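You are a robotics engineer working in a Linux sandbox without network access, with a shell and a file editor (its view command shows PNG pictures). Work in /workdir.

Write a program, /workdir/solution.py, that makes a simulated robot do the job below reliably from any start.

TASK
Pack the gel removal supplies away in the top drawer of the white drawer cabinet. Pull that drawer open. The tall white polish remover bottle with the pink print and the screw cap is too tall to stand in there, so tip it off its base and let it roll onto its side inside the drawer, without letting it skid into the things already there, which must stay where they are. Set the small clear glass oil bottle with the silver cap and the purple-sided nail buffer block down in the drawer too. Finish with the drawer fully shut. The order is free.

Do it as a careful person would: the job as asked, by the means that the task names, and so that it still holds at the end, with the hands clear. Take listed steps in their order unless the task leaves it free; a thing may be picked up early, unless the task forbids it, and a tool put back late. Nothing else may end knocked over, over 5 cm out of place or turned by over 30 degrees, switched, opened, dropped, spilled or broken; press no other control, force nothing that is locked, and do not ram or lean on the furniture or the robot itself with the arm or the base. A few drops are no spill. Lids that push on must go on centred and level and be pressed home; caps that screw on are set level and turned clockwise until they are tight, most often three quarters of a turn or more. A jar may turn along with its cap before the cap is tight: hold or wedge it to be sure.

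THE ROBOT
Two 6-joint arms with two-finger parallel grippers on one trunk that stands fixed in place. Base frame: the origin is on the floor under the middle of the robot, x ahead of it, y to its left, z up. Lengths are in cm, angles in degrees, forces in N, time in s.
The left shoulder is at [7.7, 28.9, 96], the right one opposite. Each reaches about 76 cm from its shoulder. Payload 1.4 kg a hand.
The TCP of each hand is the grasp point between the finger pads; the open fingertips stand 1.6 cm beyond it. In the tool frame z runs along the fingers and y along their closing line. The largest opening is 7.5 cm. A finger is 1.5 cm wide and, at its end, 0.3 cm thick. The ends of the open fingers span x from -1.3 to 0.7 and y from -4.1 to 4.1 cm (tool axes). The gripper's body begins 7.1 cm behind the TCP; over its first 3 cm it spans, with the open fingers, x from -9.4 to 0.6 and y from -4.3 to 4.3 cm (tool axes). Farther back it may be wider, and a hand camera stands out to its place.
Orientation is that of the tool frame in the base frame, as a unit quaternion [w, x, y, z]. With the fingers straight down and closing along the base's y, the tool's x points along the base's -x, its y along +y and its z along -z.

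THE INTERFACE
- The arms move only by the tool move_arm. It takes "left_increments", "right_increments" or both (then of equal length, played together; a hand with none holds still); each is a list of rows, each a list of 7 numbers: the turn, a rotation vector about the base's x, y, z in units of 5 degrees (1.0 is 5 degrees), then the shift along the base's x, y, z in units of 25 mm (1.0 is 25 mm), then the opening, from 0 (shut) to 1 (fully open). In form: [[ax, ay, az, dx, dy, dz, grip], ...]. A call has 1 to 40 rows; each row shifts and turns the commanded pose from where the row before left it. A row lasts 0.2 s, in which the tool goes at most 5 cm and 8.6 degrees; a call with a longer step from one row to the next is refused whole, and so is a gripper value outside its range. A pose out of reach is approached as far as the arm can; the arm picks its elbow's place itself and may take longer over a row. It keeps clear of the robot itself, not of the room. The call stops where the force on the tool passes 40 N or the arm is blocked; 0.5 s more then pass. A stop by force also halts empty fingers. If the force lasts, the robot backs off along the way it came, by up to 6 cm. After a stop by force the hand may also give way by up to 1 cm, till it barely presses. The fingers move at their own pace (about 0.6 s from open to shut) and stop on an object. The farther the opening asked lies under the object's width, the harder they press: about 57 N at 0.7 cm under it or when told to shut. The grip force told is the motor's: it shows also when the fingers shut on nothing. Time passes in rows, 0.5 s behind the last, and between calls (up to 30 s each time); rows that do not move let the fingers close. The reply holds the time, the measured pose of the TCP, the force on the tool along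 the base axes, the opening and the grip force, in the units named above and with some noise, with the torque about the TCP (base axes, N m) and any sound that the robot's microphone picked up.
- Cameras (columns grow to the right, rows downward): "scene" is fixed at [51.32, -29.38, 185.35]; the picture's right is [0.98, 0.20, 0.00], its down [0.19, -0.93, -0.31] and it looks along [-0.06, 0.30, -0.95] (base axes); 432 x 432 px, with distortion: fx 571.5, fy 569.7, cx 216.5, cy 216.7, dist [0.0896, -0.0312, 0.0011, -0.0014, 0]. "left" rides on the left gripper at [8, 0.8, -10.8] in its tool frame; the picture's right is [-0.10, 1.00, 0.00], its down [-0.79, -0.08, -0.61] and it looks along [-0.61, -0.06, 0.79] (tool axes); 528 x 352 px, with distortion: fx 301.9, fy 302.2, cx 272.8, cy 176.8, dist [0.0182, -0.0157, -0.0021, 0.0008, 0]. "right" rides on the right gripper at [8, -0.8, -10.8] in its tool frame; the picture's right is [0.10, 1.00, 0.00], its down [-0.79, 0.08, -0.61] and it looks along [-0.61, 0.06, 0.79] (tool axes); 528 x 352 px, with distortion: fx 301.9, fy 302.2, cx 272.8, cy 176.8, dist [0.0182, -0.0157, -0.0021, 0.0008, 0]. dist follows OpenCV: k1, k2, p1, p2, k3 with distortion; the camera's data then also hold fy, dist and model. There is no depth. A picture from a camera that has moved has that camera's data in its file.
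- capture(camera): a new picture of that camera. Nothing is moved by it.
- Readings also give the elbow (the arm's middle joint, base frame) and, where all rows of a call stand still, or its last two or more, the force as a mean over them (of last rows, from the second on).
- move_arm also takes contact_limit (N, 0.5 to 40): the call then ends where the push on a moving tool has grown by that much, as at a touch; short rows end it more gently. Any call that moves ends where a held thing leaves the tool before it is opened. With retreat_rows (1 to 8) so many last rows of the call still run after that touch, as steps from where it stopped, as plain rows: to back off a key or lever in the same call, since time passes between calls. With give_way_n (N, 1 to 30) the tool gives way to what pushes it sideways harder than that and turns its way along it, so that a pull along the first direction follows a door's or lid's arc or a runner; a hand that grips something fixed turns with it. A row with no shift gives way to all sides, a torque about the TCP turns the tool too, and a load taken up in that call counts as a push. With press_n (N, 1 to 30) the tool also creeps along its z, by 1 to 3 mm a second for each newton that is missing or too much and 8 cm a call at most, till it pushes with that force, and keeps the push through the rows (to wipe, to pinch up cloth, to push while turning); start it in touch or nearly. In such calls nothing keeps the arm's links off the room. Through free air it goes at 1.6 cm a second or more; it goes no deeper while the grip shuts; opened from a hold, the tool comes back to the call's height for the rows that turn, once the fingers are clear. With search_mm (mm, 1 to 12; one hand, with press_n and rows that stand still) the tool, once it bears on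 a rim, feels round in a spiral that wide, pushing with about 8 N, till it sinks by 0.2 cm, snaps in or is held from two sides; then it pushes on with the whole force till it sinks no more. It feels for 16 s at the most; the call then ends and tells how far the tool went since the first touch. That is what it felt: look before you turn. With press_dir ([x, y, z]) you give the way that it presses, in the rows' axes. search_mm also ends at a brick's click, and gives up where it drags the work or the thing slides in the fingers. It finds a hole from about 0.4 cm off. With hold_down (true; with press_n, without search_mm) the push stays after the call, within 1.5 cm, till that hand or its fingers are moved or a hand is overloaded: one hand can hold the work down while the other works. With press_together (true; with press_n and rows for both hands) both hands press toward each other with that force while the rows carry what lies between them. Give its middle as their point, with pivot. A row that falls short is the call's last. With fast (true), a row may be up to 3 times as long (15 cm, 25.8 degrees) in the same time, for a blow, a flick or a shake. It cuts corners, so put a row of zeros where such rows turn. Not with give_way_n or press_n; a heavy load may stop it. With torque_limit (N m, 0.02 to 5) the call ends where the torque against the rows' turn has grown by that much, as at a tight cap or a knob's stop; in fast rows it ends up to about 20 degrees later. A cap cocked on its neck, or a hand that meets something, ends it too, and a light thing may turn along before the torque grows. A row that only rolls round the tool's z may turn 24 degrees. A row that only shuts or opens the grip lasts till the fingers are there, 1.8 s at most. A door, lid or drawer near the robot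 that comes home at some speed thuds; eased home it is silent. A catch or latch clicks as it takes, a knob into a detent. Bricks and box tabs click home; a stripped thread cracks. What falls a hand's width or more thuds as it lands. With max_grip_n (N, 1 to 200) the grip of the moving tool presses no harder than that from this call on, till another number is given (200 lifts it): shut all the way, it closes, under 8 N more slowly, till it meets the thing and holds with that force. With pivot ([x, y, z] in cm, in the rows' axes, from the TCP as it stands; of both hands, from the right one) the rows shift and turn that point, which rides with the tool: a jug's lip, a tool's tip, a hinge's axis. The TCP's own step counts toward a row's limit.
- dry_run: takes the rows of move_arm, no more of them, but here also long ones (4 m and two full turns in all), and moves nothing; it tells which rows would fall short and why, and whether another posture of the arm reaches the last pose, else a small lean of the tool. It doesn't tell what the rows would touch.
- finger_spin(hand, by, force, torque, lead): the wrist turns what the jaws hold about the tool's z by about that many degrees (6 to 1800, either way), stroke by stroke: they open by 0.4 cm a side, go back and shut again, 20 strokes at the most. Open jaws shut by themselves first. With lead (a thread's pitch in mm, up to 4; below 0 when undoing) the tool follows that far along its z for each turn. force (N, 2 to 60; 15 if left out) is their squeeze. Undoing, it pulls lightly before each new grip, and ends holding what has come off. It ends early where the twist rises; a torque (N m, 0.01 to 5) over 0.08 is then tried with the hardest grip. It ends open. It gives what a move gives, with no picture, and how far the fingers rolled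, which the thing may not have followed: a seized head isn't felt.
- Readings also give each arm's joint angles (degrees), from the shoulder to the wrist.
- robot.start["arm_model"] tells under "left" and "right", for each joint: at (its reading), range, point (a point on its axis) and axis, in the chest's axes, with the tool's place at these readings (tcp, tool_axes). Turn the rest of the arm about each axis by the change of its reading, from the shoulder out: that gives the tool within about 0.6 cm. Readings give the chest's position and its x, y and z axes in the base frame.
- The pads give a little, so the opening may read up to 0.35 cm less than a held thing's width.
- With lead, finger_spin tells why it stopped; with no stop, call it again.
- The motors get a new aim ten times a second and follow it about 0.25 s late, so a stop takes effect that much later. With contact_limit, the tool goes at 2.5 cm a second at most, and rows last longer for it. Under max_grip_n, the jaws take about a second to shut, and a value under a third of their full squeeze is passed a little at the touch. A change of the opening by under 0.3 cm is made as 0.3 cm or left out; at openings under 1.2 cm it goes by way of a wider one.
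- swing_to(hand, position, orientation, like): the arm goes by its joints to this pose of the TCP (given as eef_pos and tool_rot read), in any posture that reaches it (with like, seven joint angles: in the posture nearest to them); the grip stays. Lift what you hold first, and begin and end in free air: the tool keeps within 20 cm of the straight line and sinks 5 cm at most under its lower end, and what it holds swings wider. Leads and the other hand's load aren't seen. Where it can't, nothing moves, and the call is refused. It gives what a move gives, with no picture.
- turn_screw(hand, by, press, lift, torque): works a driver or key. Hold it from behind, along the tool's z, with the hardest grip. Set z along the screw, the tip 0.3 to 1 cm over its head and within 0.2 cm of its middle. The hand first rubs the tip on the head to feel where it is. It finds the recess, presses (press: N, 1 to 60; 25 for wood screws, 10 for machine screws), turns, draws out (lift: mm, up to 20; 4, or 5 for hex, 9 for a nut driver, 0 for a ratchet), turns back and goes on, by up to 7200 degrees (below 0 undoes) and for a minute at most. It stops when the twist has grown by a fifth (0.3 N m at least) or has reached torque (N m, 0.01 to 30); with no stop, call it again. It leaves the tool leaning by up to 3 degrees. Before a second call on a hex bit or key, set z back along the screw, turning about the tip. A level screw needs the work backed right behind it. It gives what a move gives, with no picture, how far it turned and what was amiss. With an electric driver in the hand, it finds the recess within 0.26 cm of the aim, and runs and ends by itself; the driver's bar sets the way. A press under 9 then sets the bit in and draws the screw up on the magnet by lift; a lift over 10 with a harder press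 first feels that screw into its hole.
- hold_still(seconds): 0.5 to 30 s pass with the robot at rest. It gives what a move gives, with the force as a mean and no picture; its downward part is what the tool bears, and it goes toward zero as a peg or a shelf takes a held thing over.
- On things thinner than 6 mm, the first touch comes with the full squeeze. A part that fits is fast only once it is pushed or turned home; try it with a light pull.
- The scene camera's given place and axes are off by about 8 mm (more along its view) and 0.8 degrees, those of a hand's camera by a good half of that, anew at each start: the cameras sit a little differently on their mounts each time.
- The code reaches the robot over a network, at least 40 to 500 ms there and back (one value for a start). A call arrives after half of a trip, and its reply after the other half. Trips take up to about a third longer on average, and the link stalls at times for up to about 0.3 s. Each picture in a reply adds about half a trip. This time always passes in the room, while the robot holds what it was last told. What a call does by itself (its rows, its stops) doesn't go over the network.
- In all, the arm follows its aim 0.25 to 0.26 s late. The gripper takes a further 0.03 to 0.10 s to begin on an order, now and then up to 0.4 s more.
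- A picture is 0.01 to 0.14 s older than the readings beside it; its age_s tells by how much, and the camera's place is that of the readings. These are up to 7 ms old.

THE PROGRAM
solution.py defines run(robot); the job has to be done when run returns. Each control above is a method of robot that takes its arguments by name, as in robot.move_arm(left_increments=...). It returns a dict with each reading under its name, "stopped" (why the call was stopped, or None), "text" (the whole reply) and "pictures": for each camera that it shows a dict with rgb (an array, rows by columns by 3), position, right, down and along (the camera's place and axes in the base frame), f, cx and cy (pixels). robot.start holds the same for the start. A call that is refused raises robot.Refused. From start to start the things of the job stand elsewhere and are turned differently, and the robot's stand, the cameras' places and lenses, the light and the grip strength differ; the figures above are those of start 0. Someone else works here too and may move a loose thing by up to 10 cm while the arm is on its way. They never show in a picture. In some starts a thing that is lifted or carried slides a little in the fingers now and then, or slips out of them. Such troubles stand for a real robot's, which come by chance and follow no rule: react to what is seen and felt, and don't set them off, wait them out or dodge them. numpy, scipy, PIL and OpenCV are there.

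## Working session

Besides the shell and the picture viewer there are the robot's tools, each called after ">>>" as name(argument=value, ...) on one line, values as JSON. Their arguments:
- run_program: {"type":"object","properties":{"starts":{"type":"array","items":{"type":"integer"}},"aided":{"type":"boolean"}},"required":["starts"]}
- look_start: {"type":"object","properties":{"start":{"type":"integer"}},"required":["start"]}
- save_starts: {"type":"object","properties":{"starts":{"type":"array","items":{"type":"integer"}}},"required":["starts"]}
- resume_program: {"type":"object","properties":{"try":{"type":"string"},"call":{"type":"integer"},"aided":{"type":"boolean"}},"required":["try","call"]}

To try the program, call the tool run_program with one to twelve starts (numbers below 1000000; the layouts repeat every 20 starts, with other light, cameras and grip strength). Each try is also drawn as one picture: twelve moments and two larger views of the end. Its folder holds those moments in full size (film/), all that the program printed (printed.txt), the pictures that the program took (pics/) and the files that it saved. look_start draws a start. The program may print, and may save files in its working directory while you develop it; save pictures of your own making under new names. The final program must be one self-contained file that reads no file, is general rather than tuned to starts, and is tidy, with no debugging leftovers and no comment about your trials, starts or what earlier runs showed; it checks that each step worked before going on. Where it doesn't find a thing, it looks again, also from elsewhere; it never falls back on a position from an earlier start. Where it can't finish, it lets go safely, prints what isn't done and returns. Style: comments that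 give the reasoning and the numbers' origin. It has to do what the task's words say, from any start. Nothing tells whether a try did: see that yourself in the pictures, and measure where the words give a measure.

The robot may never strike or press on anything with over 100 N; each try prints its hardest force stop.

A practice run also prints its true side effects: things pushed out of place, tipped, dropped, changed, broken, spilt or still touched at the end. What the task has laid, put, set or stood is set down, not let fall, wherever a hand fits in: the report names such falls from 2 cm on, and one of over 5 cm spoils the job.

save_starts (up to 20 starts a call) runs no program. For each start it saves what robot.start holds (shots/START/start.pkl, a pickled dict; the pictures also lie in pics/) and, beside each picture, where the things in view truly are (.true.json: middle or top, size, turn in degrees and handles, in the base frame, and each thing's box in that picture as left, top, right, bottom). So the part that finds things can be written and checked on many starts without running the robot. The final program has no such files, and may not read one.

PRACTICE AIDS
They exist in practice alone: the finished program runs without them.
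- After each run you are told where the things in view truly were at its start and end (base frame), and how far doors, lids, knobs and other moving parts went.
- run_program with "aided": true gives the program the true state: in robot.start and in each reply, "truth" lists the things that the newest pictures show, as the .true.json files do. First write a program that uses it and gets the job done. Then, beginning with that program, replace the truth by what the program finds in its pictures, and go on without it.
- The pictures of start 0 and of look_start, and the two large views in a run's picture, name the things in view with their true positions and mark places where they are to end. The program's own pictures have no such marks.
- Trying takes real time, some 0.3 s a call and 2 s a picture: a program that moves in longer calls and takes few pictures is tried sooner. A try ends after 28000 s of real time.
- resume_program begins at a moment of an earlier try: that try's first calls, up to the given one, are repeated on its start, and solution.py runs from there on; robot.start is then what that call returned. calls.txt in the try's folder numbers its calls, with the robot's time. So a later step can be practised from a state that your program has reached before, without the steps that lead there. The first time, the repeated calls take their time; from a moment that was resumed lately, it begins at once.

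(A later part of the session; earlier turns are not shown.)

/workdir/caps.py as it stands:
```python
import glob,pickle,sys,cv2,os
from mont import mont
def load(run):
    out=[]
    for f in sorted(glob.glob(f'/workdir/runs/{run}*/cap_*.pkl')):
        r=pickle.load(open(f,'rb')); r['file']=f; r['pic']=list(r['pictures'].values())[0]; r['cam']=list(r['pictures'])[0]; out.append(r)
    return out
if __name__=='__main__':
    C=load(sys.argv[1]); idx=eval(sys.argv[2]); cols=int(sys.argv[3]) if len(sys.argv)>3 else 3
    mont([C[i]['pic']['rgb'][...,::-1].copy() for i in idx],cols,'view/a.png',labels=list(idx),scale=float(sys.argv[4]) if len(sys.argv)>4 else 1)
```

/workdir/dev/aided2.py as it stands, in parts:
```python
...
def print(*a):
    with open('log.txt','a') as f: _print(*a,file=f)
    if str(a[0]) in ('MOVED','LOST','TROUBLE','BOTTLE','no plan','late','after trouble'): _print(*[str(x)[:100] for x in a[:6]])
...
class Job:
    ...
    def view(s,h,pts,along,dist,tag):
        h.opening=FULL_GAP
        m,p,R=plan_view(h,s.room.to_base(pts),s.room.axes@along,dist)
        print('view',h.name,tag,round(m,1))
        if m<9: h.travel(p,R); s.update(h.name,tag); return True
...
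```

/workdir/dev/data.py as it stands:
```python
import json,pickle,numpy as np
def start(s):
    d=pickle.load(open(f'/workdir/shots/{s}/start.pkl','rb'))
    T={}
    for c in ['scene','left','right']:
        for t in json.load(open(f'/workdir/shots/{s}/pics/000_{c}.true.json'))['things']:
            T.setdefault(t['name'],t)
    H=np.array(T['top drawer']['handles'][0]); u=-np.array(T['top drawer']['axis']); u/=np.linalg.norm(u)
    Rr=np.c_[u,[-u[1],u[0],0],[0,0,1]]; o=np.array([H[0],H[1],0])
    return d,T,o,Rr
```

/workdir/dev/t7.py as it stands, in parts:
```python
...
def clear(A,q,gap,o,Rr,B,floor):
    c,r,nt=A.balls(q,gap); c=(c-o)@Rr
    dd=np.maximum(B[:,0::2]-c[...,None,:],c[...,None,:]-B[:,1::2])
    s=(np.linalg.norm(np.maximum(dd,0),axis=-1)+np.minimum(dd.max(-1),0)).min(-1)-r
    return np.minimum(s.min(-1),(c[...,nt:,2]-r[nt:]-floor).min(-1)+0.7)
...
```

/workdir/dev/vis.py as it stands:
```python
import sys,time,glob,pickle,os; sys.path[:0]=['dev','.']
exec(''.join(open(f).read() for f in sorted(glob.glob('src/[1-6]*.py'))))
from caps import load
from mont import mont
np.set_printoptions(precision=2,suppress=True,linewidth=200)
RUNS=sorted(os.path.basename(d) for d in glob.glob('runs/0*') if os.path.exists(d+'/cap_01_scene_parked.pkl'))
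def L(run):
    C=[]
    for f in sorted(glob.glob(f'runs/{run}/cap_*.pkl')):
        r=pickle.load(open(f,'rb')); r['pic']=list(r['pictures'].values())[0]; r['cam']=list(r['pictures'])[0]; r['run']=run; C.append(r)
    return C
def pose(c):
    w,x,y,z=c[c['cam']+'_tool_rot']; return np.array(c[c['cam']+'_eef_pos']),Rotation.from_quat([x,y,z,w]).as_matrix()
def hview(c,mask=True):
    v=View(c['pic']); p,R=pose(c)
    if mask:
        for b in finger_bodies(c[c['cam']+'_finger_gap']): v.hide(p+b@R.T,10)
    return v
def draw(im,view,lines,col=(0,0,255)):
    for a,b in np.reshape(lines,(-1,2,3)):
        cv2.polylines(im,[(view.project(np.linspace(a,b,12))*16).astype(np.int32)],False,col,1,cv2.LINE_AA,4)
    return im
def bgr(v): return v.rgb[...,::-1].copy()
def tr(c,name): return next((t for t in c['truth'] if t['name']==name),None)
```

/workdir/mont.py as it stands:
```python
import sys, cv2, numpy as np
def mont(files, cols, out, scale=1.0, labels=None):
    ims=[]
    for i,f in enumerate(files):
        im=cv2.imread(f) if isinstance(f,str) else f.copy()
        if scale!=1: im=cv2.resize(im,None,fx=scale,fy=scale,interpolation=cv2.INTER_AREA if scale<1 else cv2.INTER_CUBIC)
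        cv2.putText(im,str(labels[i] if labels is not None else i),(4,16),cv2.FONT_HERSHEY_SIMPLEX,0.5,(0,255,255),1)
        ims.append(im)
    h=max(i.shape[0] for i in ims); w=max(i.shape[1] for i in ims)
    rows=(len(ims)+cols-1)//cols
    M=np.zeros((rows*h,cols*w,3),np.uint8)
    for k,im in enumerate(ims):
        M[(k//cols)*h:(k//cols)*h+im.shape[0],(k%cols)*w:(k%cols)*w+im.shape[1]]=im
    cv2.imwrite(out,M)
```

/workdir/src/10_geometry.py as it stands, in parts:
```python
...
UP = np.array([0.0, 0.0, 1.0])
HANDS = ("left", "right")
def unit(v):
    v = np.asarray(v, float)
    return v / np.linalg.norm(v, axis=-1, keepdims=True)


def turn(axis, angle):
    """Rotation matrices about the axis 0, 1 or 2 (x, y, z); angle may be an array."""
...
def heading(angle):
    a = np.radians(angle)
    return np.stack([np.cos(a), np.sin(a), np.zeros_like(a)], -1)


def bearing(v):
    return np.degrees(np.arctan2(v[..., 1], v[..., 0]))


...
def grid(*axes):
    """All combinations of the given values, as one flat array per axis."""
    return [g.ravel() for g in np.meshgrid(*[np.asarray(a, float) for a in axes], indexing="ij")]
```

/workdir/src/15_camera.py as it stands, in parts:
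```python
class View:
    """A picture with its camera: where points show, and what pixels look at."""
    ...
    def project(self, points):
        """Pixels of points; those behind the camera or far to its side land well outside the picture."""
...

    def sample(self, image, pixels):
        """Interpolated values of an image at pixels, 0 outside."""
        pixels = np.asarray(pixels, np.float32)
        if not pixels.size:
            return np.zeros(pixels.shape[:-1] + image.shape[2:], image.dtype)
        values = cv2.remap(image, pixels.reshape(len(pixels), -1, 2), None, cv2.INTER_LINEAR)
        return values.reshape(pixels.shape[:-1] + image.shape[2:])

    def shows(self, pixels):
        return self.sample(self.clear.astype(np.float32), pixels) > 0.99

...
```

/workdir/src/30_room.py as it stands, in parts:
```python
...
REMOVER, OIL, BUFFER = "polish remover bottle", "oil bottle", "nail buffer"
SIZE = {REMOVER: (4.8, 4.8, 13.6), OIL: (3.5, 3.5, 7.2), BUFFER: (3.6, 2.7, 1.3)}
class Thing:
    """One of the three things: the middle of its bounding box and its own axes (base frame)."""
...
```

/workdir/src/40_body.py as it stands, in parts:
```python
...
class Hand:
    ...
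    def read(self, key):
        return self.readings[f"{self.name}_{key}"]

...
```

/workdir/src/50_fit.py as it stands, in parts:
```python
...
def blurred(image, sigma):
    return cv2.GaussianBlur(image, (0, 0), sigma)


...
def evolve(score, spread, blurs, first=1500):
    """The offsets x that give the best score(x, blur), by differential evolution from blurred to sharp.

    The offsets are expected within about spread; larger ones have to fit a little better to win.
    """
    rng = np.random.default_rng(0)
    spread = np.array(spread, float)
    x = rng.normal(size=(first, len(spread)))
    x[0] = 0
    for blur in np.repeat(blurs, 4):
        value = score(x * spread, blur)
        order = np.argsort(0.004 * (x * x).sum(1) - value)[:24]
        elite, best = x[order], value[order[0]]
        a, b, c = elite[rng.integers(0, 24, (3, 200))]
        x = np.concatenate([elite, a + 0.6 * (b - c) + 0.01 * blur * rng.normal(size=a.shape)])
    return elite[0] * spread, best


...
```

View /workdir/view/a.png

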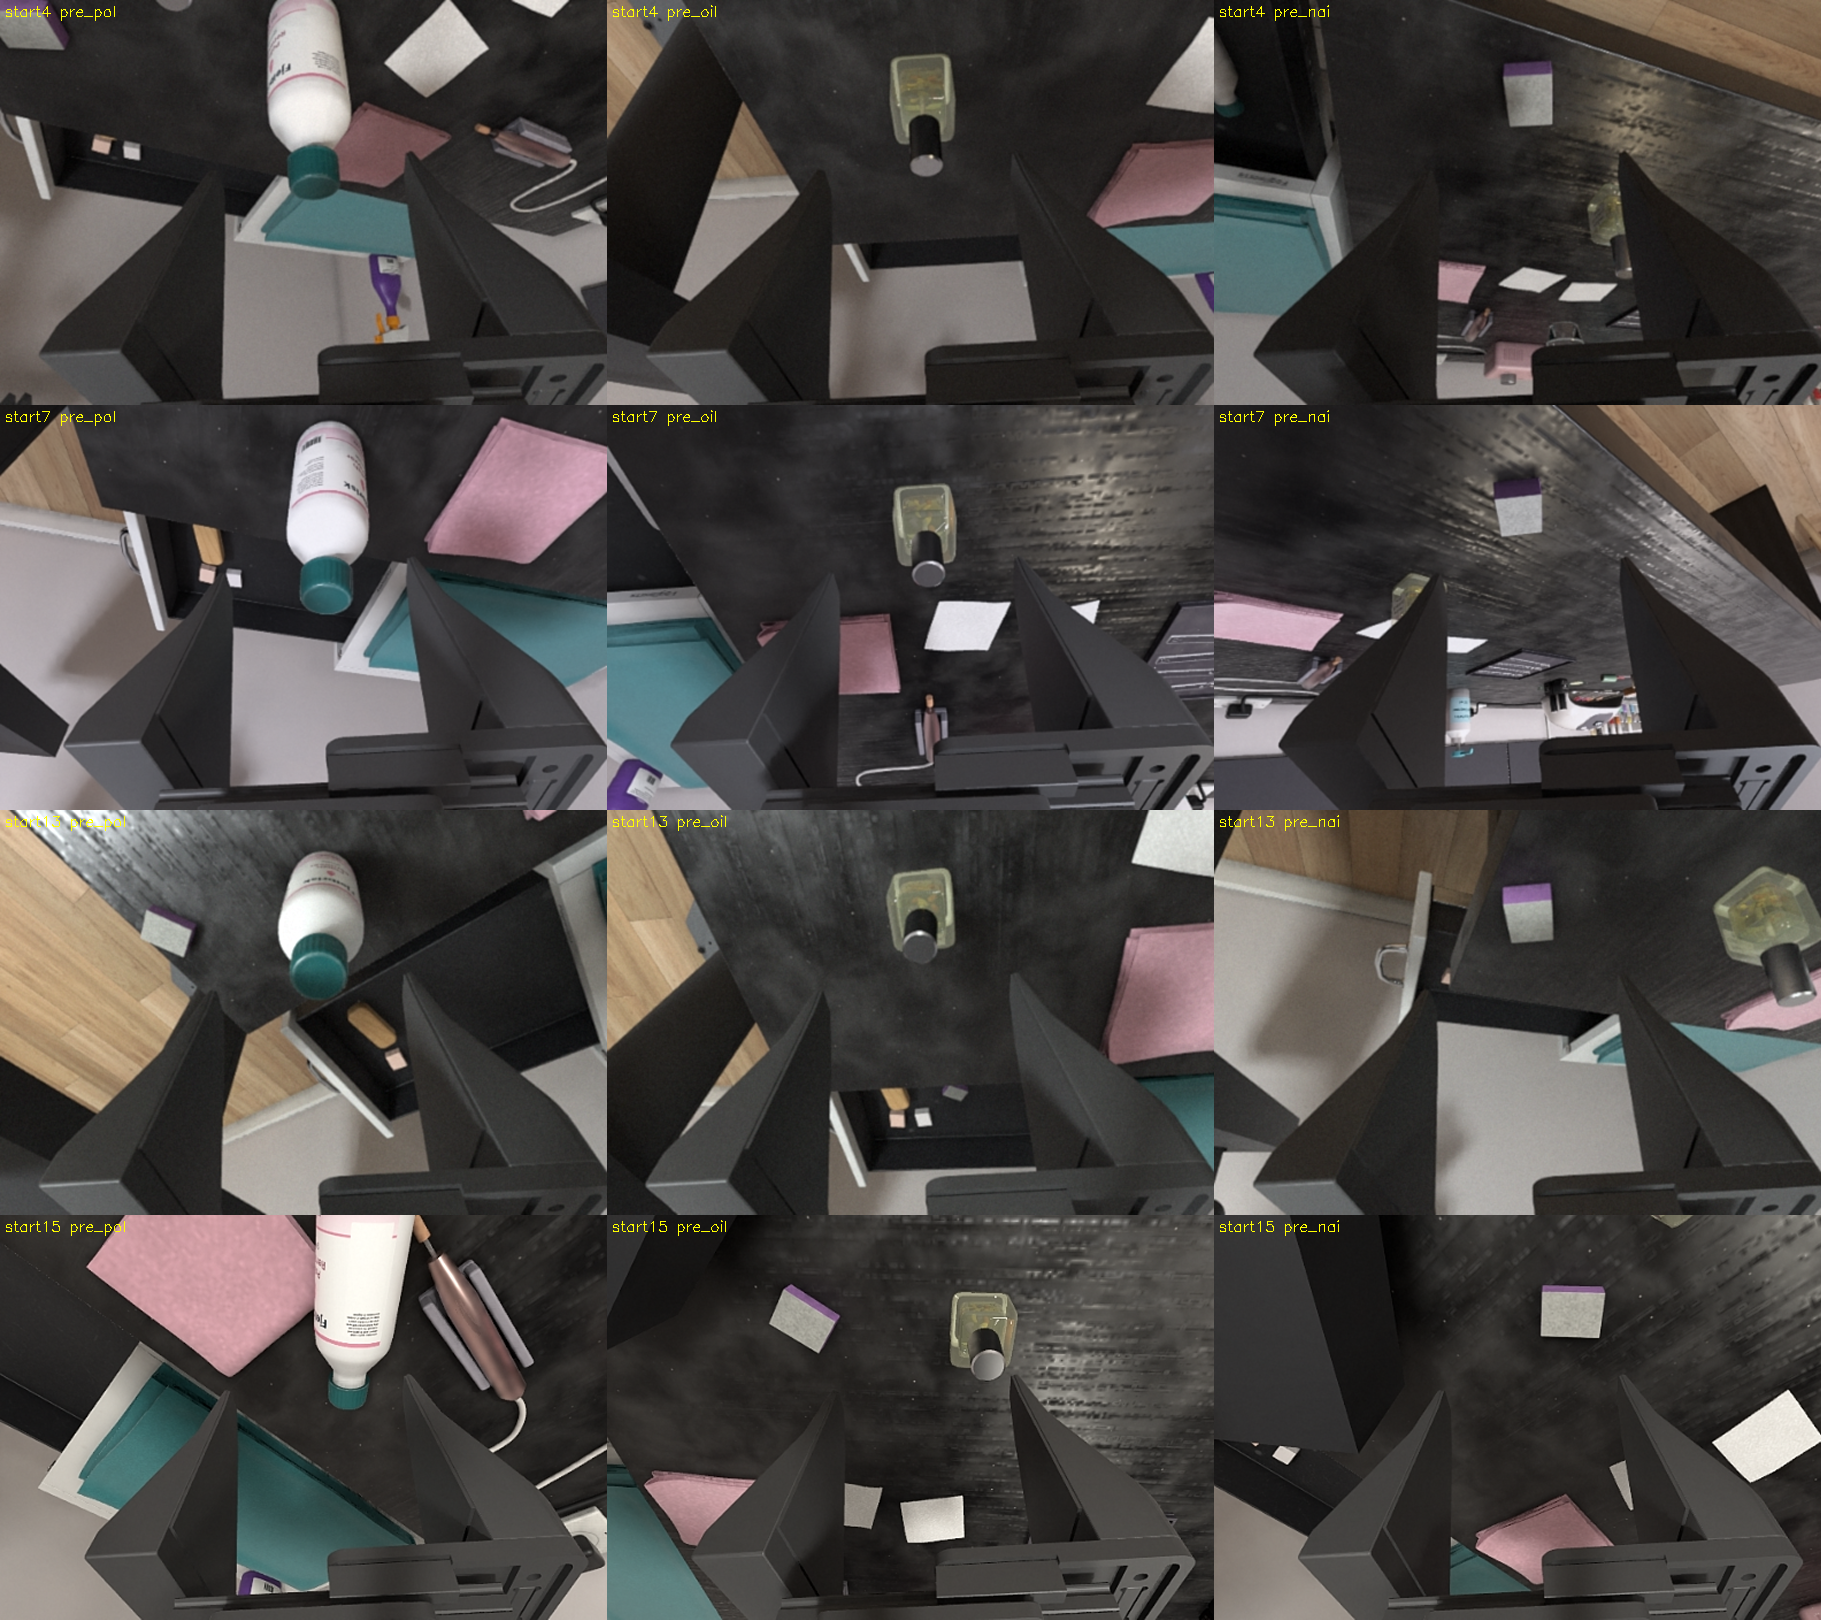

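```bash
cd /workdir
cat > dev/c1.py <<'EOF'
import sys; sys.path[:0]=['dev','.']
from vis import *
def chroma(rgb):
    log=np.log(blurred(rgb.astype(np.float32),1.0)+8)
    return np.stack([log[...,0]-log[...,1],log[...,2]-log[...,1]],-1),log[...,1]
def cast(rgb):
    c,g=chroma(rgb)
    ok=(g>np.log(33))&(rgb.max(-1)<245)
    H,ea,eb=np.histogram2d(c[ok][:,0],c[ok][:,1],bins=81,range=[[-.405,.405]]*2)
    m=np.linspace(-.4,.4,81)
    H=gaussian_filter(H,2.5)*np.exp(-(m[:,None]**2+m[None]**2)/(2*.17**2))
    i,j=np.unravel_index(H.argmax(),H.shape)
    return np.array([m[i],m[j]])
from data import start
for s in range(0,60,2):
    d,T,o,Rr=start(s); v=View(d['pictures']['scene']); c,g=chroma(v.rgb)
    def at(P):
        px=v.project(np.array(P)@Rr.T+o); px=px[v.shows(px)]
        return np.median(v.sample(c,px),0),np.median(np.exp(v.sample(g,px)))-8
    desk=at(np.stack(grid(np.arange(-24,0),np.arange(26,50),[76]),-1))
    tow=at(np.stack(grid(np.arange(10,20),np.arange(0,12),[69]),-1))
    k=cast(v.rgb)
    print(s,k,'desk',desk[0]-k,int(desk[1]),'towel',tow[0]-k,int(tow[1]),' hand',cast(d['pictures']['left']['rgb']),cast(d['pictures']['right']['rgb']))
for run in RUNS[-6:]:
    for cam in HANDS: print(run,cam,*[cast(c['pic']['rgb']) for c in L(run) if c['cam']==cam][:12])
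EOF
python3 dev/c1.py
```

```text
0 [-0.01  0.03] desk [-0.01  0.02] 89 towel [-0.94  0.05] 119  hand [0.   0.02] [-0.01  0.02]
2 [ 0.03 -0.04] desk [-0. -0.] 60 towel [-0.92  0.03] 97  hand [ 0.05 -0.06] [ 0.1  -0.07]
4 [-0.02  0.02] desk [-0.  0.] 75 towel [-0.92  0.03] 100  hand [ 0.03 -0.02] [0.01 0.  ]
6 [-0.05  0.06] desk [-0.01  0.01] 143 towel [-0.93  0.02] 91  hand [0.03 0.02] [0.   0.04]
8 [0.01 0.01] desk [ 0.   -0.01] 44 towel [-0.91  0.03] 89  hand [-0.01  0.  ] [ 0.09 -0.06]
10 [0.   0.02] desk [0. 0.] 55 towel [-0.93  0.04] 92  hand [-0.01  0.03] [0.01 0.  ]
12 [-0.01  0.06] desk [-0.    0.01] 86 towel [-0.92  0.02] 93  hand [0.03 0.02] [-0.03  0.05]
14 [ 0.01 -0.03] desk [-0.01  0.01] 61 towel [-0.92  0.05] 86  hand [ 0.03 -0.03] [ 0.06 -0.04]
16 [0.   0.01] desk [-0.01  0.  ] 90 towel [-0.93  0.02] 96  hand [0.05 0.  ] [0.05 0.01]
18 [0.03 0.01] desk [-0.01  0.  ] 93 towel [-0.92  0.02] 105  hand [0.02 0.01] [0.05 0.  ]
20 [-0.01  0.05] desk [-0.01  0.02] 111 towel [-0.93  0.03] 87  hand [ 0.02 -0.01] [0.05 0.  ]
22 [ 0.01 -0.04] desk [-0.01  0.01] 152 towel [-0.92  0.02] 96  hand [ 0.08 -0.08] [ 0.08 -0.09]
24 [ 0.02 -0.04] desk [-0.02  0.01] 77 towel [-0.93  0.05] 110  hand [0.01 0.01] [0.   0.01]
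26 [-0.02  0.05] desk [-0.    0.01] 60 towel [-0.93  0.03] 93  hand [0.02 0.  ] [0.   0.03]
28 [ 0.07 -0.01] desk [ 0.01 -0.01] 46 towel [-0.9   0.03] 93  hand [0.04 0.01] [0.06 0.  ]
30 [0.01 0.02] desk [-0.01  0.01] 178 towel [-0.91  0.02] 95  hand [-0.02  0.01] [0.01 0.03]
32 [-0.01  0.02] desk [-0.01  0.01] 90 towel [-0.92  0.02] 95  hand [-0.01  0.  ] [ 0.06 -0.02]
34 [-0.1   0.08] desk [-0.01  0.01] 91 towel [-0.93  0.02] 93  hand [0.02 0.03] [0.   0.02]
36 [ 0.03 -0.02] desk [-0. -0.] 71 towel [-0.91  0.03] 96  hand [ 0.04 -0.03] [ 0.05 -0.03]
38 [-0.01  0.01] desk [-0.01  0.01] 67 towel [-0.94  0.05] 102  hand [-0.04  0.03] [ 0.09 -0.02]
40 [ 0.07 -0.02] desk [ 0. -0.] 91 towel [-0.91  0.02] 100  hand [0.03 0.  ] [ 0.05 -0.02]
42 [-0.03  0.05] desk [-0.01  0.01] 62 towel [-0.92  0.05] 116  hand [-0.02  0.04] [-0.03  0.08]
44 [ 0.03 -0.01] desk [-0.01  0.  ] 37 towel [-0.93  0.04] 82  hand [ 0.03 -0.02] [ 0.05 -0.03]
46 [0.01 0.01] desk [-0.01  0.  ] 97 towel [-0.92  0.02] 97  hand [-0.01  0.  ] [ 0.02 -0.02]
48 [0.01 0.04] desk [-0.01 -0.  ] 161 towel [-0.92  0.01] 91  hand [-0.02  0.03] [-0.02  0.02]
50 [0.03 0.01] desk [-0.01  0.  ] 186 towel [-0.91  0.01] 109  hand [-0.03  0.03] [-0.01  0.02]
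52 [-0.02  0.04] desk [-0.01  0.01] 121 towel [-0.92  0.02] 98  hand [ 0.06 -0.03] [-0.02 -0.01]
54 [0.   0.05] desk [-0.02  0.03] 73 towel [-0.94  0.04] 96  hand [-0.04  0.06] [ 0.08 -0.01]
56 [-0.05  0.1 ] desk [-0. -0.] 84 towel [-0.93  0.02] 95  hand [0.04 0.02] [0.01 0.03]
58 [ 0.11 -0.05] desk [-0.  0.] 62 towel [-0.9   0.04] 93  hand [ 0.1  -0.04] [ 0.09 -0.07]
018_start10 left [-0.01  0.03] [0.   0.02] [0.   0.02] [0.   0.03] [0.   0.03] [0.   0.03] [-0.01  0.04] [-0.01  0.04]
018_start10 right [ 0.01 -0.01] [ 0.   -0.01] [-0.01  0.01] [ 0.02 -0.01] [ 0.02 -0.02] [ 0.02 -0.02] [0.01 0.  ] [0.01 0.  ] [0.01 0.  ] [0.01 0.  ] [0.   0.01] [ 0.02 -0.01]
018_start12 left [0.02 0.02] [0.02 0.02] [0.03 0.02] [0.02 0.03] [0.02 0.03] [0.03 0.02] [0.03 0.02] [0.02 0.03] [0.02 0.03] [0.01 0.03] [0.01 0.03] [0.03 0.01]
018_start12 right [-0.02  0.04] [-0.03  0.04] [-0.04  0.06] [-0.02  0.05] [-0.02  0.05] [-0.04  0.06] [-0.01  0.02] [-0.01  0.02] [-0.01  0.02] [-0.04  0.06] [-0.04  0.06] [-0.01  0.03]
018_start13 left [ 0.02 -0.04] [ 0.01 -0.03] [ 0.01 -0.04] [ 0.01 -0.03] [ 0.   -0.02] [ 0.   -0.02] [ 0.   -0.02] [ 0.   -0.02] [ 0.01 -0.02] [ 0.01 -0.02] [ 0.01 -0.03] [ 0.02 -0.03]
018_start13 right [ 0.02 -0.03] [ 0.01 -0.03] [ 0.01 -0.02] [ 0.02 -0.03] [ 0.02 -0.03] [ 0.01 -0.03] [ 0.02 -0.02] [ 0.02 -0.02] [ 0.01 -0.02] [ 0.   -0.02] [ 0.02 -0.03]
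018_start14 left [ 0.04 -0.04] [ 0.03 -0.03] [ 0.03 -0.04] [ 0.03 -0.02] [ 0.03 -0.02] [ 0.03 -0.02] [ 0.02 -0.02] [ 0.02 -0.02] [ 0.03 -0.02] [ 0.03 -0.02] [ 0.04 -0.03] [ 0.03 -0.02]
018_start14 right [ 0.05 -0.04] [ 0.05 -0.04] [ 0.05 -0.03] [ 0.06 -0.05] [ 0.06 -0.05] [ 0.06 -0.05] [ 0.06 -0.03] [ 0.05 -0.03] [ 0.05 -0.03] [ 0.04 -0.03] [ 0.05 -0.04]
018_start15 left [ 0.06 -0.07] [ 0.04 -0.05] [ 0.04 -0.05] [ 0.04 -0.06] [ 0.03 -0.04] [ 0.04 -0.04] [ 0.04 -0.04] [ 0.03 -0.04] [ 0.03 -0.04] [ 0.04 -0.04] [ 0.05 -0.04] [ 0.04 -0.04]
018_start15 right
018_start16 left [0.05 0.  ] [ 0.06 -0.01] [ 0.06 -0.01] [0.05 0.  ] [0.05 0.  ] [0.05 0.  ] [0.04 0.01] [0.04 0.01] [0.05 0.01] [0.05 0.01] [0.06 0.  ] [ 0.06 -0.01]
018_start16 right [0.05 0.  ] [0.04 0.01] [0.04 0.02] [0.07 0.  ] [0.06 0.  ] [0.06 0.  ] [0.05 0.01] [0.05 0.01] [0.04 0.02] [0.04 0.01] [0.05 0.  ]
```

```bash
cd /workdir && cat > dev/c2.py <<'EOF'
exec(open('dev/c1.py').read().split('from data')[0])
def ramp(x,a,b): return np.clip((x-a)/(b-a),0,1)
ims=[];lab=[]
for run,tag in (('017_start4','pre_nai'),('017_start7','desk0'),('018_start13','pre_oil'),('018_start15','desk1'),('018_start12','packed'),('017_start6','parked'),('018_start16','put_oil'),('017_start9','desk0')):
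    c=next(c for c in L(run) if c['tag']==tag); rgb=c['pic']['rgb']
    ch,g=chroma(rgb); a,b=np.moveaxis(ch-cast(rgb),-1,0)
    teal=ramp(-a,.15,.4); purple=ramp(np.minimum(b,b+(b-a)),.05,.25)*ramp(a,0,.1); oil=ramp(-b-2.5*np.abs(a),.02,.16)
    ims+=[rgb[...,::-1].copy(),(np.stack([teal,oil,purple],-1)*255).astype(np.uint8)]; lab+=[run+tag,'']
mont(ims,4,'view/a.png',.9,lab)
EOF
python3 dev/c2.py
```

```text
(no output)
```

View /workdir/view/a.png

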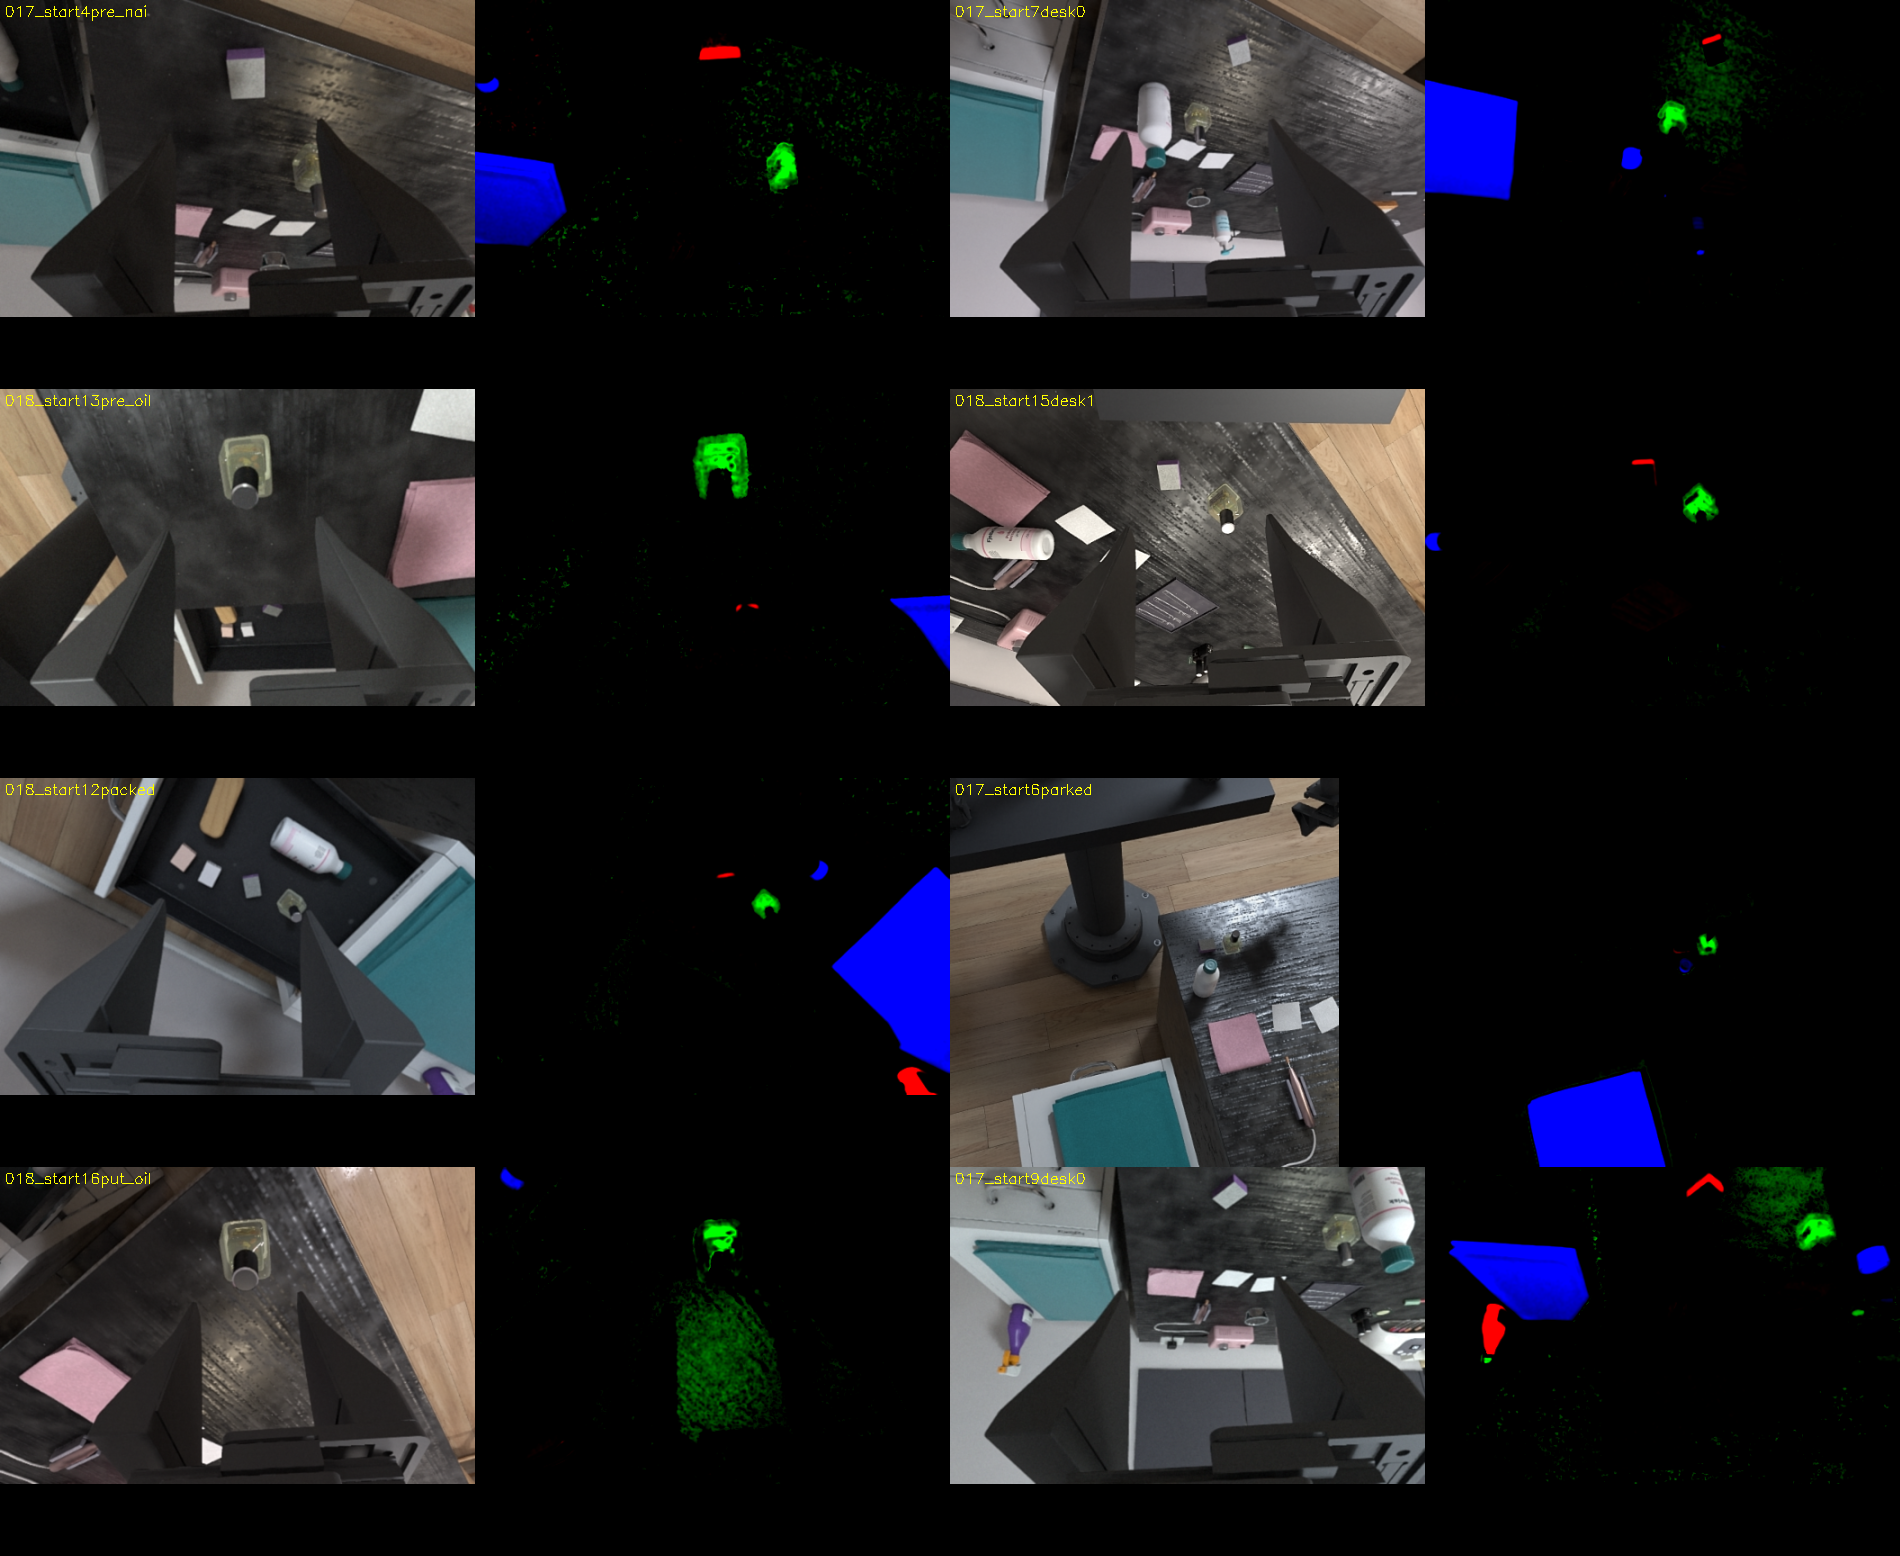

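```bash
cd /workdir && mv src/50_fit.py dev/old_fit.py && python3 - <<'EOF'
s=open('src/15_camera.py').read()
a=s.index('    def sample('); b=s.index('    def shows(')
s=s[:a]+'''    def sample(self, image, pixels):
        """Interpolated values of an image at pixels, 0 outside."""
        flat = np.asarray(pixels, np.float32).reshape(-1, 2)
        rows = np.concatenate([flat, np.zeros((1024 - len(flat) % 1024, 2), np.float32)]).reshape(-1, 1024, 2)
        values = cv2.remap(image, rows, None, cv2.INTER_LINEAR).reshape((-1,) + image.shape[2:])
        return values[:len(flat)].reshape(np.shape(pixels)[:-1] + image.shape[2:])

'''+s[b:]
open('src/15_camera.py','w').write(s)
EOF
cat > src/50_sight.py <<'EOF'
# --------------------------------------------------------------------------
# Seeing.  Furniture and things are found by moving a model of them until its
# outline lies on the picture's edges and its faces on the right colours.
# --------------------------------------------------------------------------


def blurred(image, sigma):
    return cv2.GaussianBlur(np.asarray(image, np.float32), (0, 0), sigma)


def ramp(x, low, high):
    """From -1 at low to 1 at high."""
    return np.clip(2 * (x - low) / (high - low) - 1, -1, 1)


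def tints(rgb):
    """Log ratios of red and of blue to green, with the camera's colour cast taken out.

    The robot, the desk and the cabinet are all neutral, so the commonest tint near neutral is the cast.
    """
    log = np.log(blurred(rgb, 1.0) + 8)
    red, blue = log[..., 0] - log[..., 1], log[..., 2] - log[..., 1]
    lit = (rgb[..., 1] > 25) & (rgb.max(-1) < 245)
    counts = np.histogram2d(red[lit], blue[lit], 81, [(-0.405, 0.405)] * 2)[0]
    a, b = grid(*[np.linspace(-0.4, 0.4, 81)] * 2)
    cast = (blurred(counts, 2.5).ravel() * np.exp(-(a * a + b * b) / (2 * 0.17 ** 2))).argmax()
    return red - a[cast], blue - b[cast]


class Model:
    """What a picture shows of a body: short pieces of its edges, and spots of colour (own frame)."""

    def __init__(self, step):
        self.step = step
        self.edges = np.zeros((0, 4, 3))        # the two ends, and the normals of the faces on either side
        self.sharp = np.zeros(0, bool)          # a crease shows from anywhere, a soft edge only as outline
        self.spots = {}                         # by colour: place, and normal times area

    def line(self, a, b, one, other=None):
        """An edge between two faces, or a line drawn on one."""
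        ends = np.linspace(a, b, 1 + max(1, round(np.linalg.norm(np.subtract(b, a)) / self.step)))
        pieces = np.stack(np.broadcast_arrays(ends[:-1], ends[1:], one, one if other is None else other), 1)
        self.edges = np.concatenate([self.edges, pieces])
        self.sharp = np.r_[self.sharp, [other is None or np.dot(one, other) < 0.5] * len(pieces)]

    def face(self, corners, colour=None):
        """Four corners, anticlockwise as seen from outside.  Returns the normal."""
        a, b, c, d = np.array(corners, float)
        area = np.cross(c - a, d - b) / 2
        if colour:
            counts = [max(1, round(np.linalg.norm(side) / self.step / 1.5)) for side in (b - a, d - a)]
            s, t = (x[:, None] for x in grid(*[(np.arange(n) + 0.5) / n for n in counts]))
            places = (1 - t) * (a + s * (b - a)) + t * (d + s * (c - d))
            spots = np.stack(np.broadcast_arrays(places, area / len(places)), 1)
            self.spots[colour] = np.concatenate([self.spots.get(colour, np.zeros((0, 2, 3))), spots])
        return unit(area)

    def loft(self, rings, colours):
        """A closed body over rings of corners; colours are those of its base, its bands and its top."""
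        rings = np.array(rings, float)
        rings = np.concatenate([0 * rings[:1] + rings[0].mean(0), rings, 0 * rings[:1] + rings[-1].mean(0)])
        bands, corners = range(len(rings) - 1), range(rings.shape[1])
        normals = [[self.face([rings[k, i - 1], rings[k, i], rings[k + 1, i], rings[k + 1, i - 1]], colours[k])
                    for i in corners] for k in bands]
        for k, i in itertools.product(bands[1:], corners):
            self.line(rings[k, i - 1], rings[k, i], normals[k - 1][i], normals[k][i])
            if k < bands[-1]:
                self.line(rings[k, i - 1], rings[k + 1, i - 1], normals[k][i - 1], normals[k][i])


class Sight:
    """A picture, prepared for fitting models.  All its maps run from -1 (no) to 1 (yes), and are 0 where hidden."""

    def __init__(self, view):
        self.view = view
        rgb = blurred(view.rgb, 0.8)
        gy, gx = np.gradient(rgb, axis=(0, 1))
        xx, yy, xy = (gx * gx).sum(-1), (gy * gy).sum(-1), (gx * gy).sum(-1)
        # Contrast counts only up to a little over the grain, so that faint edges weigh as much as harsh ones.
        light = rgb.mean(-1)
        faint = 3 * np.median(xx + yy) + (0.02 * light) ** 2 + 0.5
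        red, blue = tints(view.rgb)
        neutral = ramp(np.hypot(red, blue), 0.25, 0.1)
        olive = np.maximum(-blue - 2.0 * np.abs(red), 0)
        maps = {"edge": np.stack([yy - xx, -2 * xy], -1) / (xx + yy + faint)[..., None],    # twice the edge's angle
                "teal": ramp(-red, 0.04, 0.3),
                "purple": ramp(np.minimum(np.minimum(blue, 2 * blue - red), 2.5 * red), -0.05, 0.2),
                "olive": ramp(olive - 0.7 * blurred(olive, 30), 0.0, 0.12),     # the lamp's broad glare is olive too
                "neutral": neutral,
                "white": np.minimum(neutral, ramp(light, 45, 105)),
                "grey": np.minimum(np.minimum(neutral, ramp(light, 40, 80)),
                                   ramp(blurred(np.sqrt(xx + yy), 1.0) / (light + 20), 0.08, 0.02)),
                "shown": np.ones_like(light)}
        self.maps = {(key, 0): np.float32((image.T * view.clear.T).T) for key, image in maps.items()}

    def at(self, key, pixels, blur=0):
        if (key, blur) not in self.maps:
            gain = max(1.0, blur / 1.5) if key == "edge" else 1.0       # blurring dilutes a thin line
            self.maps[key, blur] = gain * blurred(self.maps[key, 0], blur)
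        return self.view.sample(np.ascontiguousarray(self.maps[key, blur]), pixels)

    def match(self, model, centre, axes, blur, unseen=0.4):
        """How well a model fits at a stack of poses: the mean answers of its edges and of each colour.

        What is out of sight answers 0, with the weight unseen.
        """
        count = len(centre)
        eye = ((self.view.eye - centre)[:, None] @ axes)[:, 0]

        def mean(pose, pixels, answers, weights, least):
            counted = weights * (unseen + (1 - unseen) * self.at("shown", pixels))
            return np.bincount(pose, weights * answers, count) / (np.bincount(pose, counted, count) + least)

        def pixels_of(points, pose, which):
            return self.view.project((points @ np.swapaxes(axes, 1, 2))[pose, which] + centre[pose])

        a, b, one, other = np.moveaxis(model.edges, 1, 0)
        one, other = (eye @ normal.T > (a * normal).sum(1) for normal in (one, other))
        pose, which = np.nonzero((one != other) | (one & model.sharp))
        a, b = pixels_of(a, pose, which), pixels_of(b, pose, which)
        x, y = (b - a).T
        c, s = self.at("edge", (a + b) / 2, blur).T
        length = np.hypot(x, y) + 1e-6
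        found = {"edge": mean(pose, (a + b) / 2, (c * (x * x - y * y) + s * 2 * x * y) / length ** 2, length, 1.0)}
        for colour, spots in model.spots.items():
            place, area = np.moveaxis(spots, 1, 0)
            facing = (eye @ area.T - (place * area).sum(1)) / np.linalg.norm(eye, axis=1, keepdims=True)
            pose, which = np.nonzero(facing > 0)
            pixels = pixels_of(place, pose, which)
            # Less than about a square centimetre of a colour says little either way.
            found[colour] = mean(pose, pixels, self.at(colour, pixels, blur), facing[pose, which], 0.7)
        return found

    def score(self, *placed, **options):
        """Edges and colours in one number, 1 at best."""
        found = self.match(*placed, **options)
        edge = found.pop("edge")
        return 0.65 * edge + 0.35 * np.mean(list(found.values()), 0) if found else edge


def evolve(score, spread, blur, first=600):
    """The offsets x that give the best score(x, blur), by differential evolution from blurred to sharp.

    The offsets are expected within about spread; larger ones have to fit a little better to win.
    """
    rng = np.random.default_rng(0)
    spread = np.array(spread, float)
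    x = rng.normal(size=(first, len(spread)))
    x[0] = 0
    for blur in np.repeat(np.geomspace(blur, 1.2, 5).round(1), 1 + len(spread) // 2):
        value = score(x * spread, blur) - 0.003 * (x * x).sum(1)
        elite = x[np.argsort(-value)[:20]]
        a, b, c = elite[rng.integers(0, 20, (3, 140))]
        x = np.concatenate([elite, a + 0.6 * (b - c) + 0.01 * blur * rng.normal(size=a.shape)])
    return elite[0] * spread, value.max()


def distinct(values, places, apart, count):
    """The indices of the best few values whose places lie some way apart."""
    values, chosen = np.array(values, float), []
    while len(chosen) < count and np.isfinite(values).any():
        chosen.append(values.argmax())
        values[np.linalg.norm(places - places[chosen[-1]], axis=1) < apart] = -np.inf
    return chosen


EOF
cat > src/55_find.py <<'EOF'
# --------------------------------------------------------------------------
# Finding the three things.  Their profiles were traced in close pictures.
# --------------------------------------------------------------------------


def circle(radius, z, corners=16):
    return radius * heading(np.arange(corners) * 360 / corners) + z * UP


def oblong(a, b, z, bevel=0.0):
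    """The corners of a level rectangle with half sides a and b."""
    half = [(a, b - bevel), (a - bevel, b), (bevel - a, b), (-a, b - bevel)] if bevel else [(a, b), (-a, b)]
    return np.array([(s * x, s * y, z) for s in (1, -1) for x, y in half])


def thing_model(name):
    model = Model(1.0 if name == REMOVER else 0.6)
    base = -SIZE[name][2] / 2
    if name == REMOVER:
        profile = [(2.1, 0.0), (2.4, 0.5), (2.4, 9.0), (2.1, 9.9), (1.15, 11.0), (1.1, 11.8)]
        model.loft([circle(r, base + z) for r, z in profile], ["white"] * 4 + [None] * 3)
        model.loft([circle(1.4, base + z, 12) for z in (11.8, 13.6)], [None, "teal", "teal"])
    elif name == OIL:
        profile = [(1.75, 0.0), (1.75, 3.6), (1.3, 4.2)]
        model.loft([oblong(r, r, base + z, 0.35) for r, z in profile], ["olive", "olive", "olive", None])
        model.loft([circle(0.85, base + z, 12) for z in (4.4, 7.2)], [None, "neutral", "neutral"])
    else:
        model.loft([oblong(1.8, 1.35, z) for z in (base, -base)], ["grey", "purple", "grey"])
    return model


MODELS = {name: thing_model(name) for name in SIZE}
# How each can rest, with the bearings that look different; and a point on it whose colour gives it away.
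RESTS = {REMOVER: [(np.eye(3), [0]), (turn(1, 90), range(0, 360, 12))],
         OIL: [(np.eye(3), range(0, 90, 30)), (turn(1, 90), range(0, 360, 30))],
         BUFFER: [(np.eye(3), range(0, 180, 20)), (turn(0, 90), range(0, 180, 20)), (turn(1, 90), range(0, 180, 20))]}
MARKS = {REMOVER: ((0, 0, 6.0), "teal"), OIL: ((0, 0, -1.8), "olive"), BUFFER: ((0, 0, 0.3), "grey")}


def refine(sight, thing, reach=0.7, rise=0.5):
    """A thing that rests near a pose, fitted closely; and the score.

    The camera's own height is known only to about rise, so the thing's is left that free.
    """
    def placed(x):
        return thing.centre + x[:, :3], turn(2, x[:, 3]) @ thing.axes

    scale = sight.view.focal[0] / np.linalg.norm(thing.centre - sight.view.eye)     # pixels per cm
    x, value = evolve(lambda x, blur: sight.score(MODELS[thing.name], *placed(x), blur),
                      (reach, reach, rise, 10.0), np.clip(0.3 * scale, 1.5, 5.0), 300)
    return Thing(thing.name, *(part[0] for part in placed(x[None]))), value


def find_thing(sight, name, feet):
    """The best fit of a thing that rests, in whichever way, over one of these spots; and the score."""
    best = None, 0.0
    mark, colour = MARKS[name]
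    for odd, (rest, bearings) in enumerate(RESTS[name]):
        spot, way = grid(range(len(feet)), bearings)
        axes = turn(2, way) @ rest
        centre = feet[spot.astype(int)] + UP * (np.abs(rest[2]) @ SIZE[name]) / 2
        pixels = sight.view.project(centre + axes @ mark)
        likely = np.where(sight.view.shows(pixels), sight.at(colour, pixels, 1.5), -1)
        few = np.flatnonzero(likely > -0.8)
        few = few[np.argsort(-likely[few])[:4000]]
        if not len(few):
            continue
        centre, axes = centre[few], axes[few]
        scale = sight.view.focal[0] / np.linalg.norm(centre - sight.view.eye, axis=1).min()
        values = sight.score(MODELS[name], centre, axes, np.clip(0.35 * scale, 1.5, 6.0).round())
        for i in distinct(values, centre, 2.0, 3):
            if values[i] > max(0.05, 0.5 * values.max()):
                thing, value = refine(sight, Thing(name, centre[i], axes[i]))
                # Standing on its base is the likeliest, so another way has to fit clearly better.
                best = max(best, (thing, value - 0.04 * bool(odd)), key=lambda fit: fit[1])
    return best


EOF
cat >> dev/vis.py <<'EOF'
def dmodel(im,view,model,centre,axes,col=(0,0,255),k=1):
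    eye=(view.eye-centre)@axes
    a,b,one,other=np.moveaxis(model.edges,1,0)
    one,other=((eye-a)*one).sum(1)>0,((eye-a)*other).sum(1)>0
    on=(one!=other)|(one&model.sharp)
    for p,q in zip(view.project(a[on]@axes.T+centre),view.project(b[on]@axes.T+centre)):
        cv2.line(im,tuple((((p+.5)*k-.5)*16).astype(int).tolist()),tuple((((q+.5)*k-.5)*16).astype(int).tolist()),col,1,cv2.LINE_AA,4)
    return im
TN={REMOVER:'polish remover bottle',OIL:'cuticle oil bottle',BUFFER:'nail buffer'}
def true_thing(truth,name):
    g=lambda n:next((t for t in truth if t['name']==n and (n!='nail buffer' or abs(t['size'][1]-2.7)<.01)),None)
    t=g(TN[name])
    if t is None: return None
    c=np.array(t['centre'])
    if t['tilt']>45:
        lid=g('lid' if name==REMOVER else 'oil brush cap')
        a=bearing(np.array(lid['centre'])-c) if lid and name!=BUFFER else t['yaw']+90
        return Thing(name,c,turn(2,a)@turn(1,90))
    return Thing(name,[c[0],c[1],t['foot_top_z'][0]+SIZE[name][2]/2],turn(2,t['yaw']))
def crop(view,thing,k=3,half=60,draw=True):
    im=cv2.resize(bgr(view),None,fx=k,fy=k,interpolation=cv2.INTER_CUBIC)
    if draw: dmodel(im,view,MODELS[thing.name],thing.centre,thing.axes,k=k)
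    x,y=np.clip((view.project(thing.centre)*k),0,[im.shape[1]-1,im.shape[0]-1]).astype(int); h=int(half*k)
    return cv2.copyMakeBorder(im,h,h,h,h,cv2.BORDER_CONSTANT)[y:y+2*h,x:x+2*h].copy()
EOF
cat > dev/f1.py <<'EOF'
import sys; sys.path[:0]=['dev','.']
from vis import *
ims=[];lab=[]
name={'pol':REMOVER,'oil':OIL,'nai':BUFFER}[sys.argv[1][-3:]]
print(len(MODELS[name].edges),{k:len(v) for k,v in MODELS[name].spots.items()})
for run in RUNS[-12:]:
    for c in [c for c in L(run) if c['tag']==sys.argv[1]][:1]:
        t=true_thing(c['truth'],name)
        if t is None: continue
        v=hview(c); t0=time.time(); S=Sight(v)
        feet=t.centre-UP*t.height/2+np.stack(grid(np.arange(-10,10.1),np.arange(-10,10.1),[0]),-1)
        f,val=find_thing(S,name,feet)
        if f is None: print(run,'none'); continue
        print(run,'%.2f s'%(time.time()-t0),'%.2f'%val,f.centre-t.centre,f.axes[2].round(),{k:round(float(x[0]),2) for k,x in S.match(MODELS[name],f.centre[None],f.axes[None],1.2).items()})
        ims.append(crop(v,f,float(sys.argv[2]),int(sys.argv[3]))); lab.append(run[4:])
mont(ims,4,'view/a.png',1,lab)
EOF
python3 dev/f1.py pre_pol 2 105
```

```text
336 {'white': 144, 'teal': 24}
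017_start4 0.48 s 0.71 [-0.2  -0.37 -0.25] [0. 0. 1.] {'edge': 0.61, 'white': 0.94, 'teal': 0.87}
017_start5 0.34 s 0.62 [ 0.31 -0.67 -0.2 ] [0. 0. 1.] {'edge': 0.47, 'white': 0.93, 'teal': 0.85}
017_start6 0.41 s 0.69 [-0.02  0.16 -0.11] [0. 0. 1.] {'edge': 0.58, 'white': 0.9, 'teal': 0.88}
017_start7 0.39 s 0.60 [ 1.21 -1.69 -0.54] [0. 0. 1.] {'edge': 0.46, 'white': 0.87, 'teal': 0.87}
017_start8 0.45 s 0.68 [-0.24  0.2   0.35] [0. 0. 1.] {'edge': 0.58, 'white': 0.9, 'teal': 0.87}
017_start9 0.39 s 0.62 [-0.36 -0.3  -0.79] [0. 0. 1.] {'edge': 0.49, 'white': 0.9, 'teal': 0.87}
018_start10 0.38 s 0.61 [-0.34  0.75  0.27] [0. 0. 1.] {'edge': 0.54, 'white': 0.62, 'teal': 0.87}
018_start12 0.38 s 0.63 [ 1.05  0.41 -0.87] [0. 0. 1.] {'edge': 0.55, 'white': 0.9, 'teal': 0.77}
018_start13 0.32 s 0.59 [-0.3  -0.58 -0.02] [0. 0. 1.] {'edge': 0.44, 'white': 0.91, 'teal': 0.88}
018_start14 0.39 s 0.68 [ 0.17 -0.48 -0.28] [0. 0. 1.] {'edge': 0.56, 'white': 0.93, 'teal': 0.87}
018_start15 0.32 s 0.68 [ 0.89  2.18 -0.05] [-1.  0.  0.] {'edge': 0.66, 'white': 0.81, 'teal': 0.84}
018_start16 0.40 s 0.72 [ 0.25 -0.26 -0.15] [0. 0. 1.] {'edge': 0.64, 'white': 0.93, 'teal': 0.84}
```

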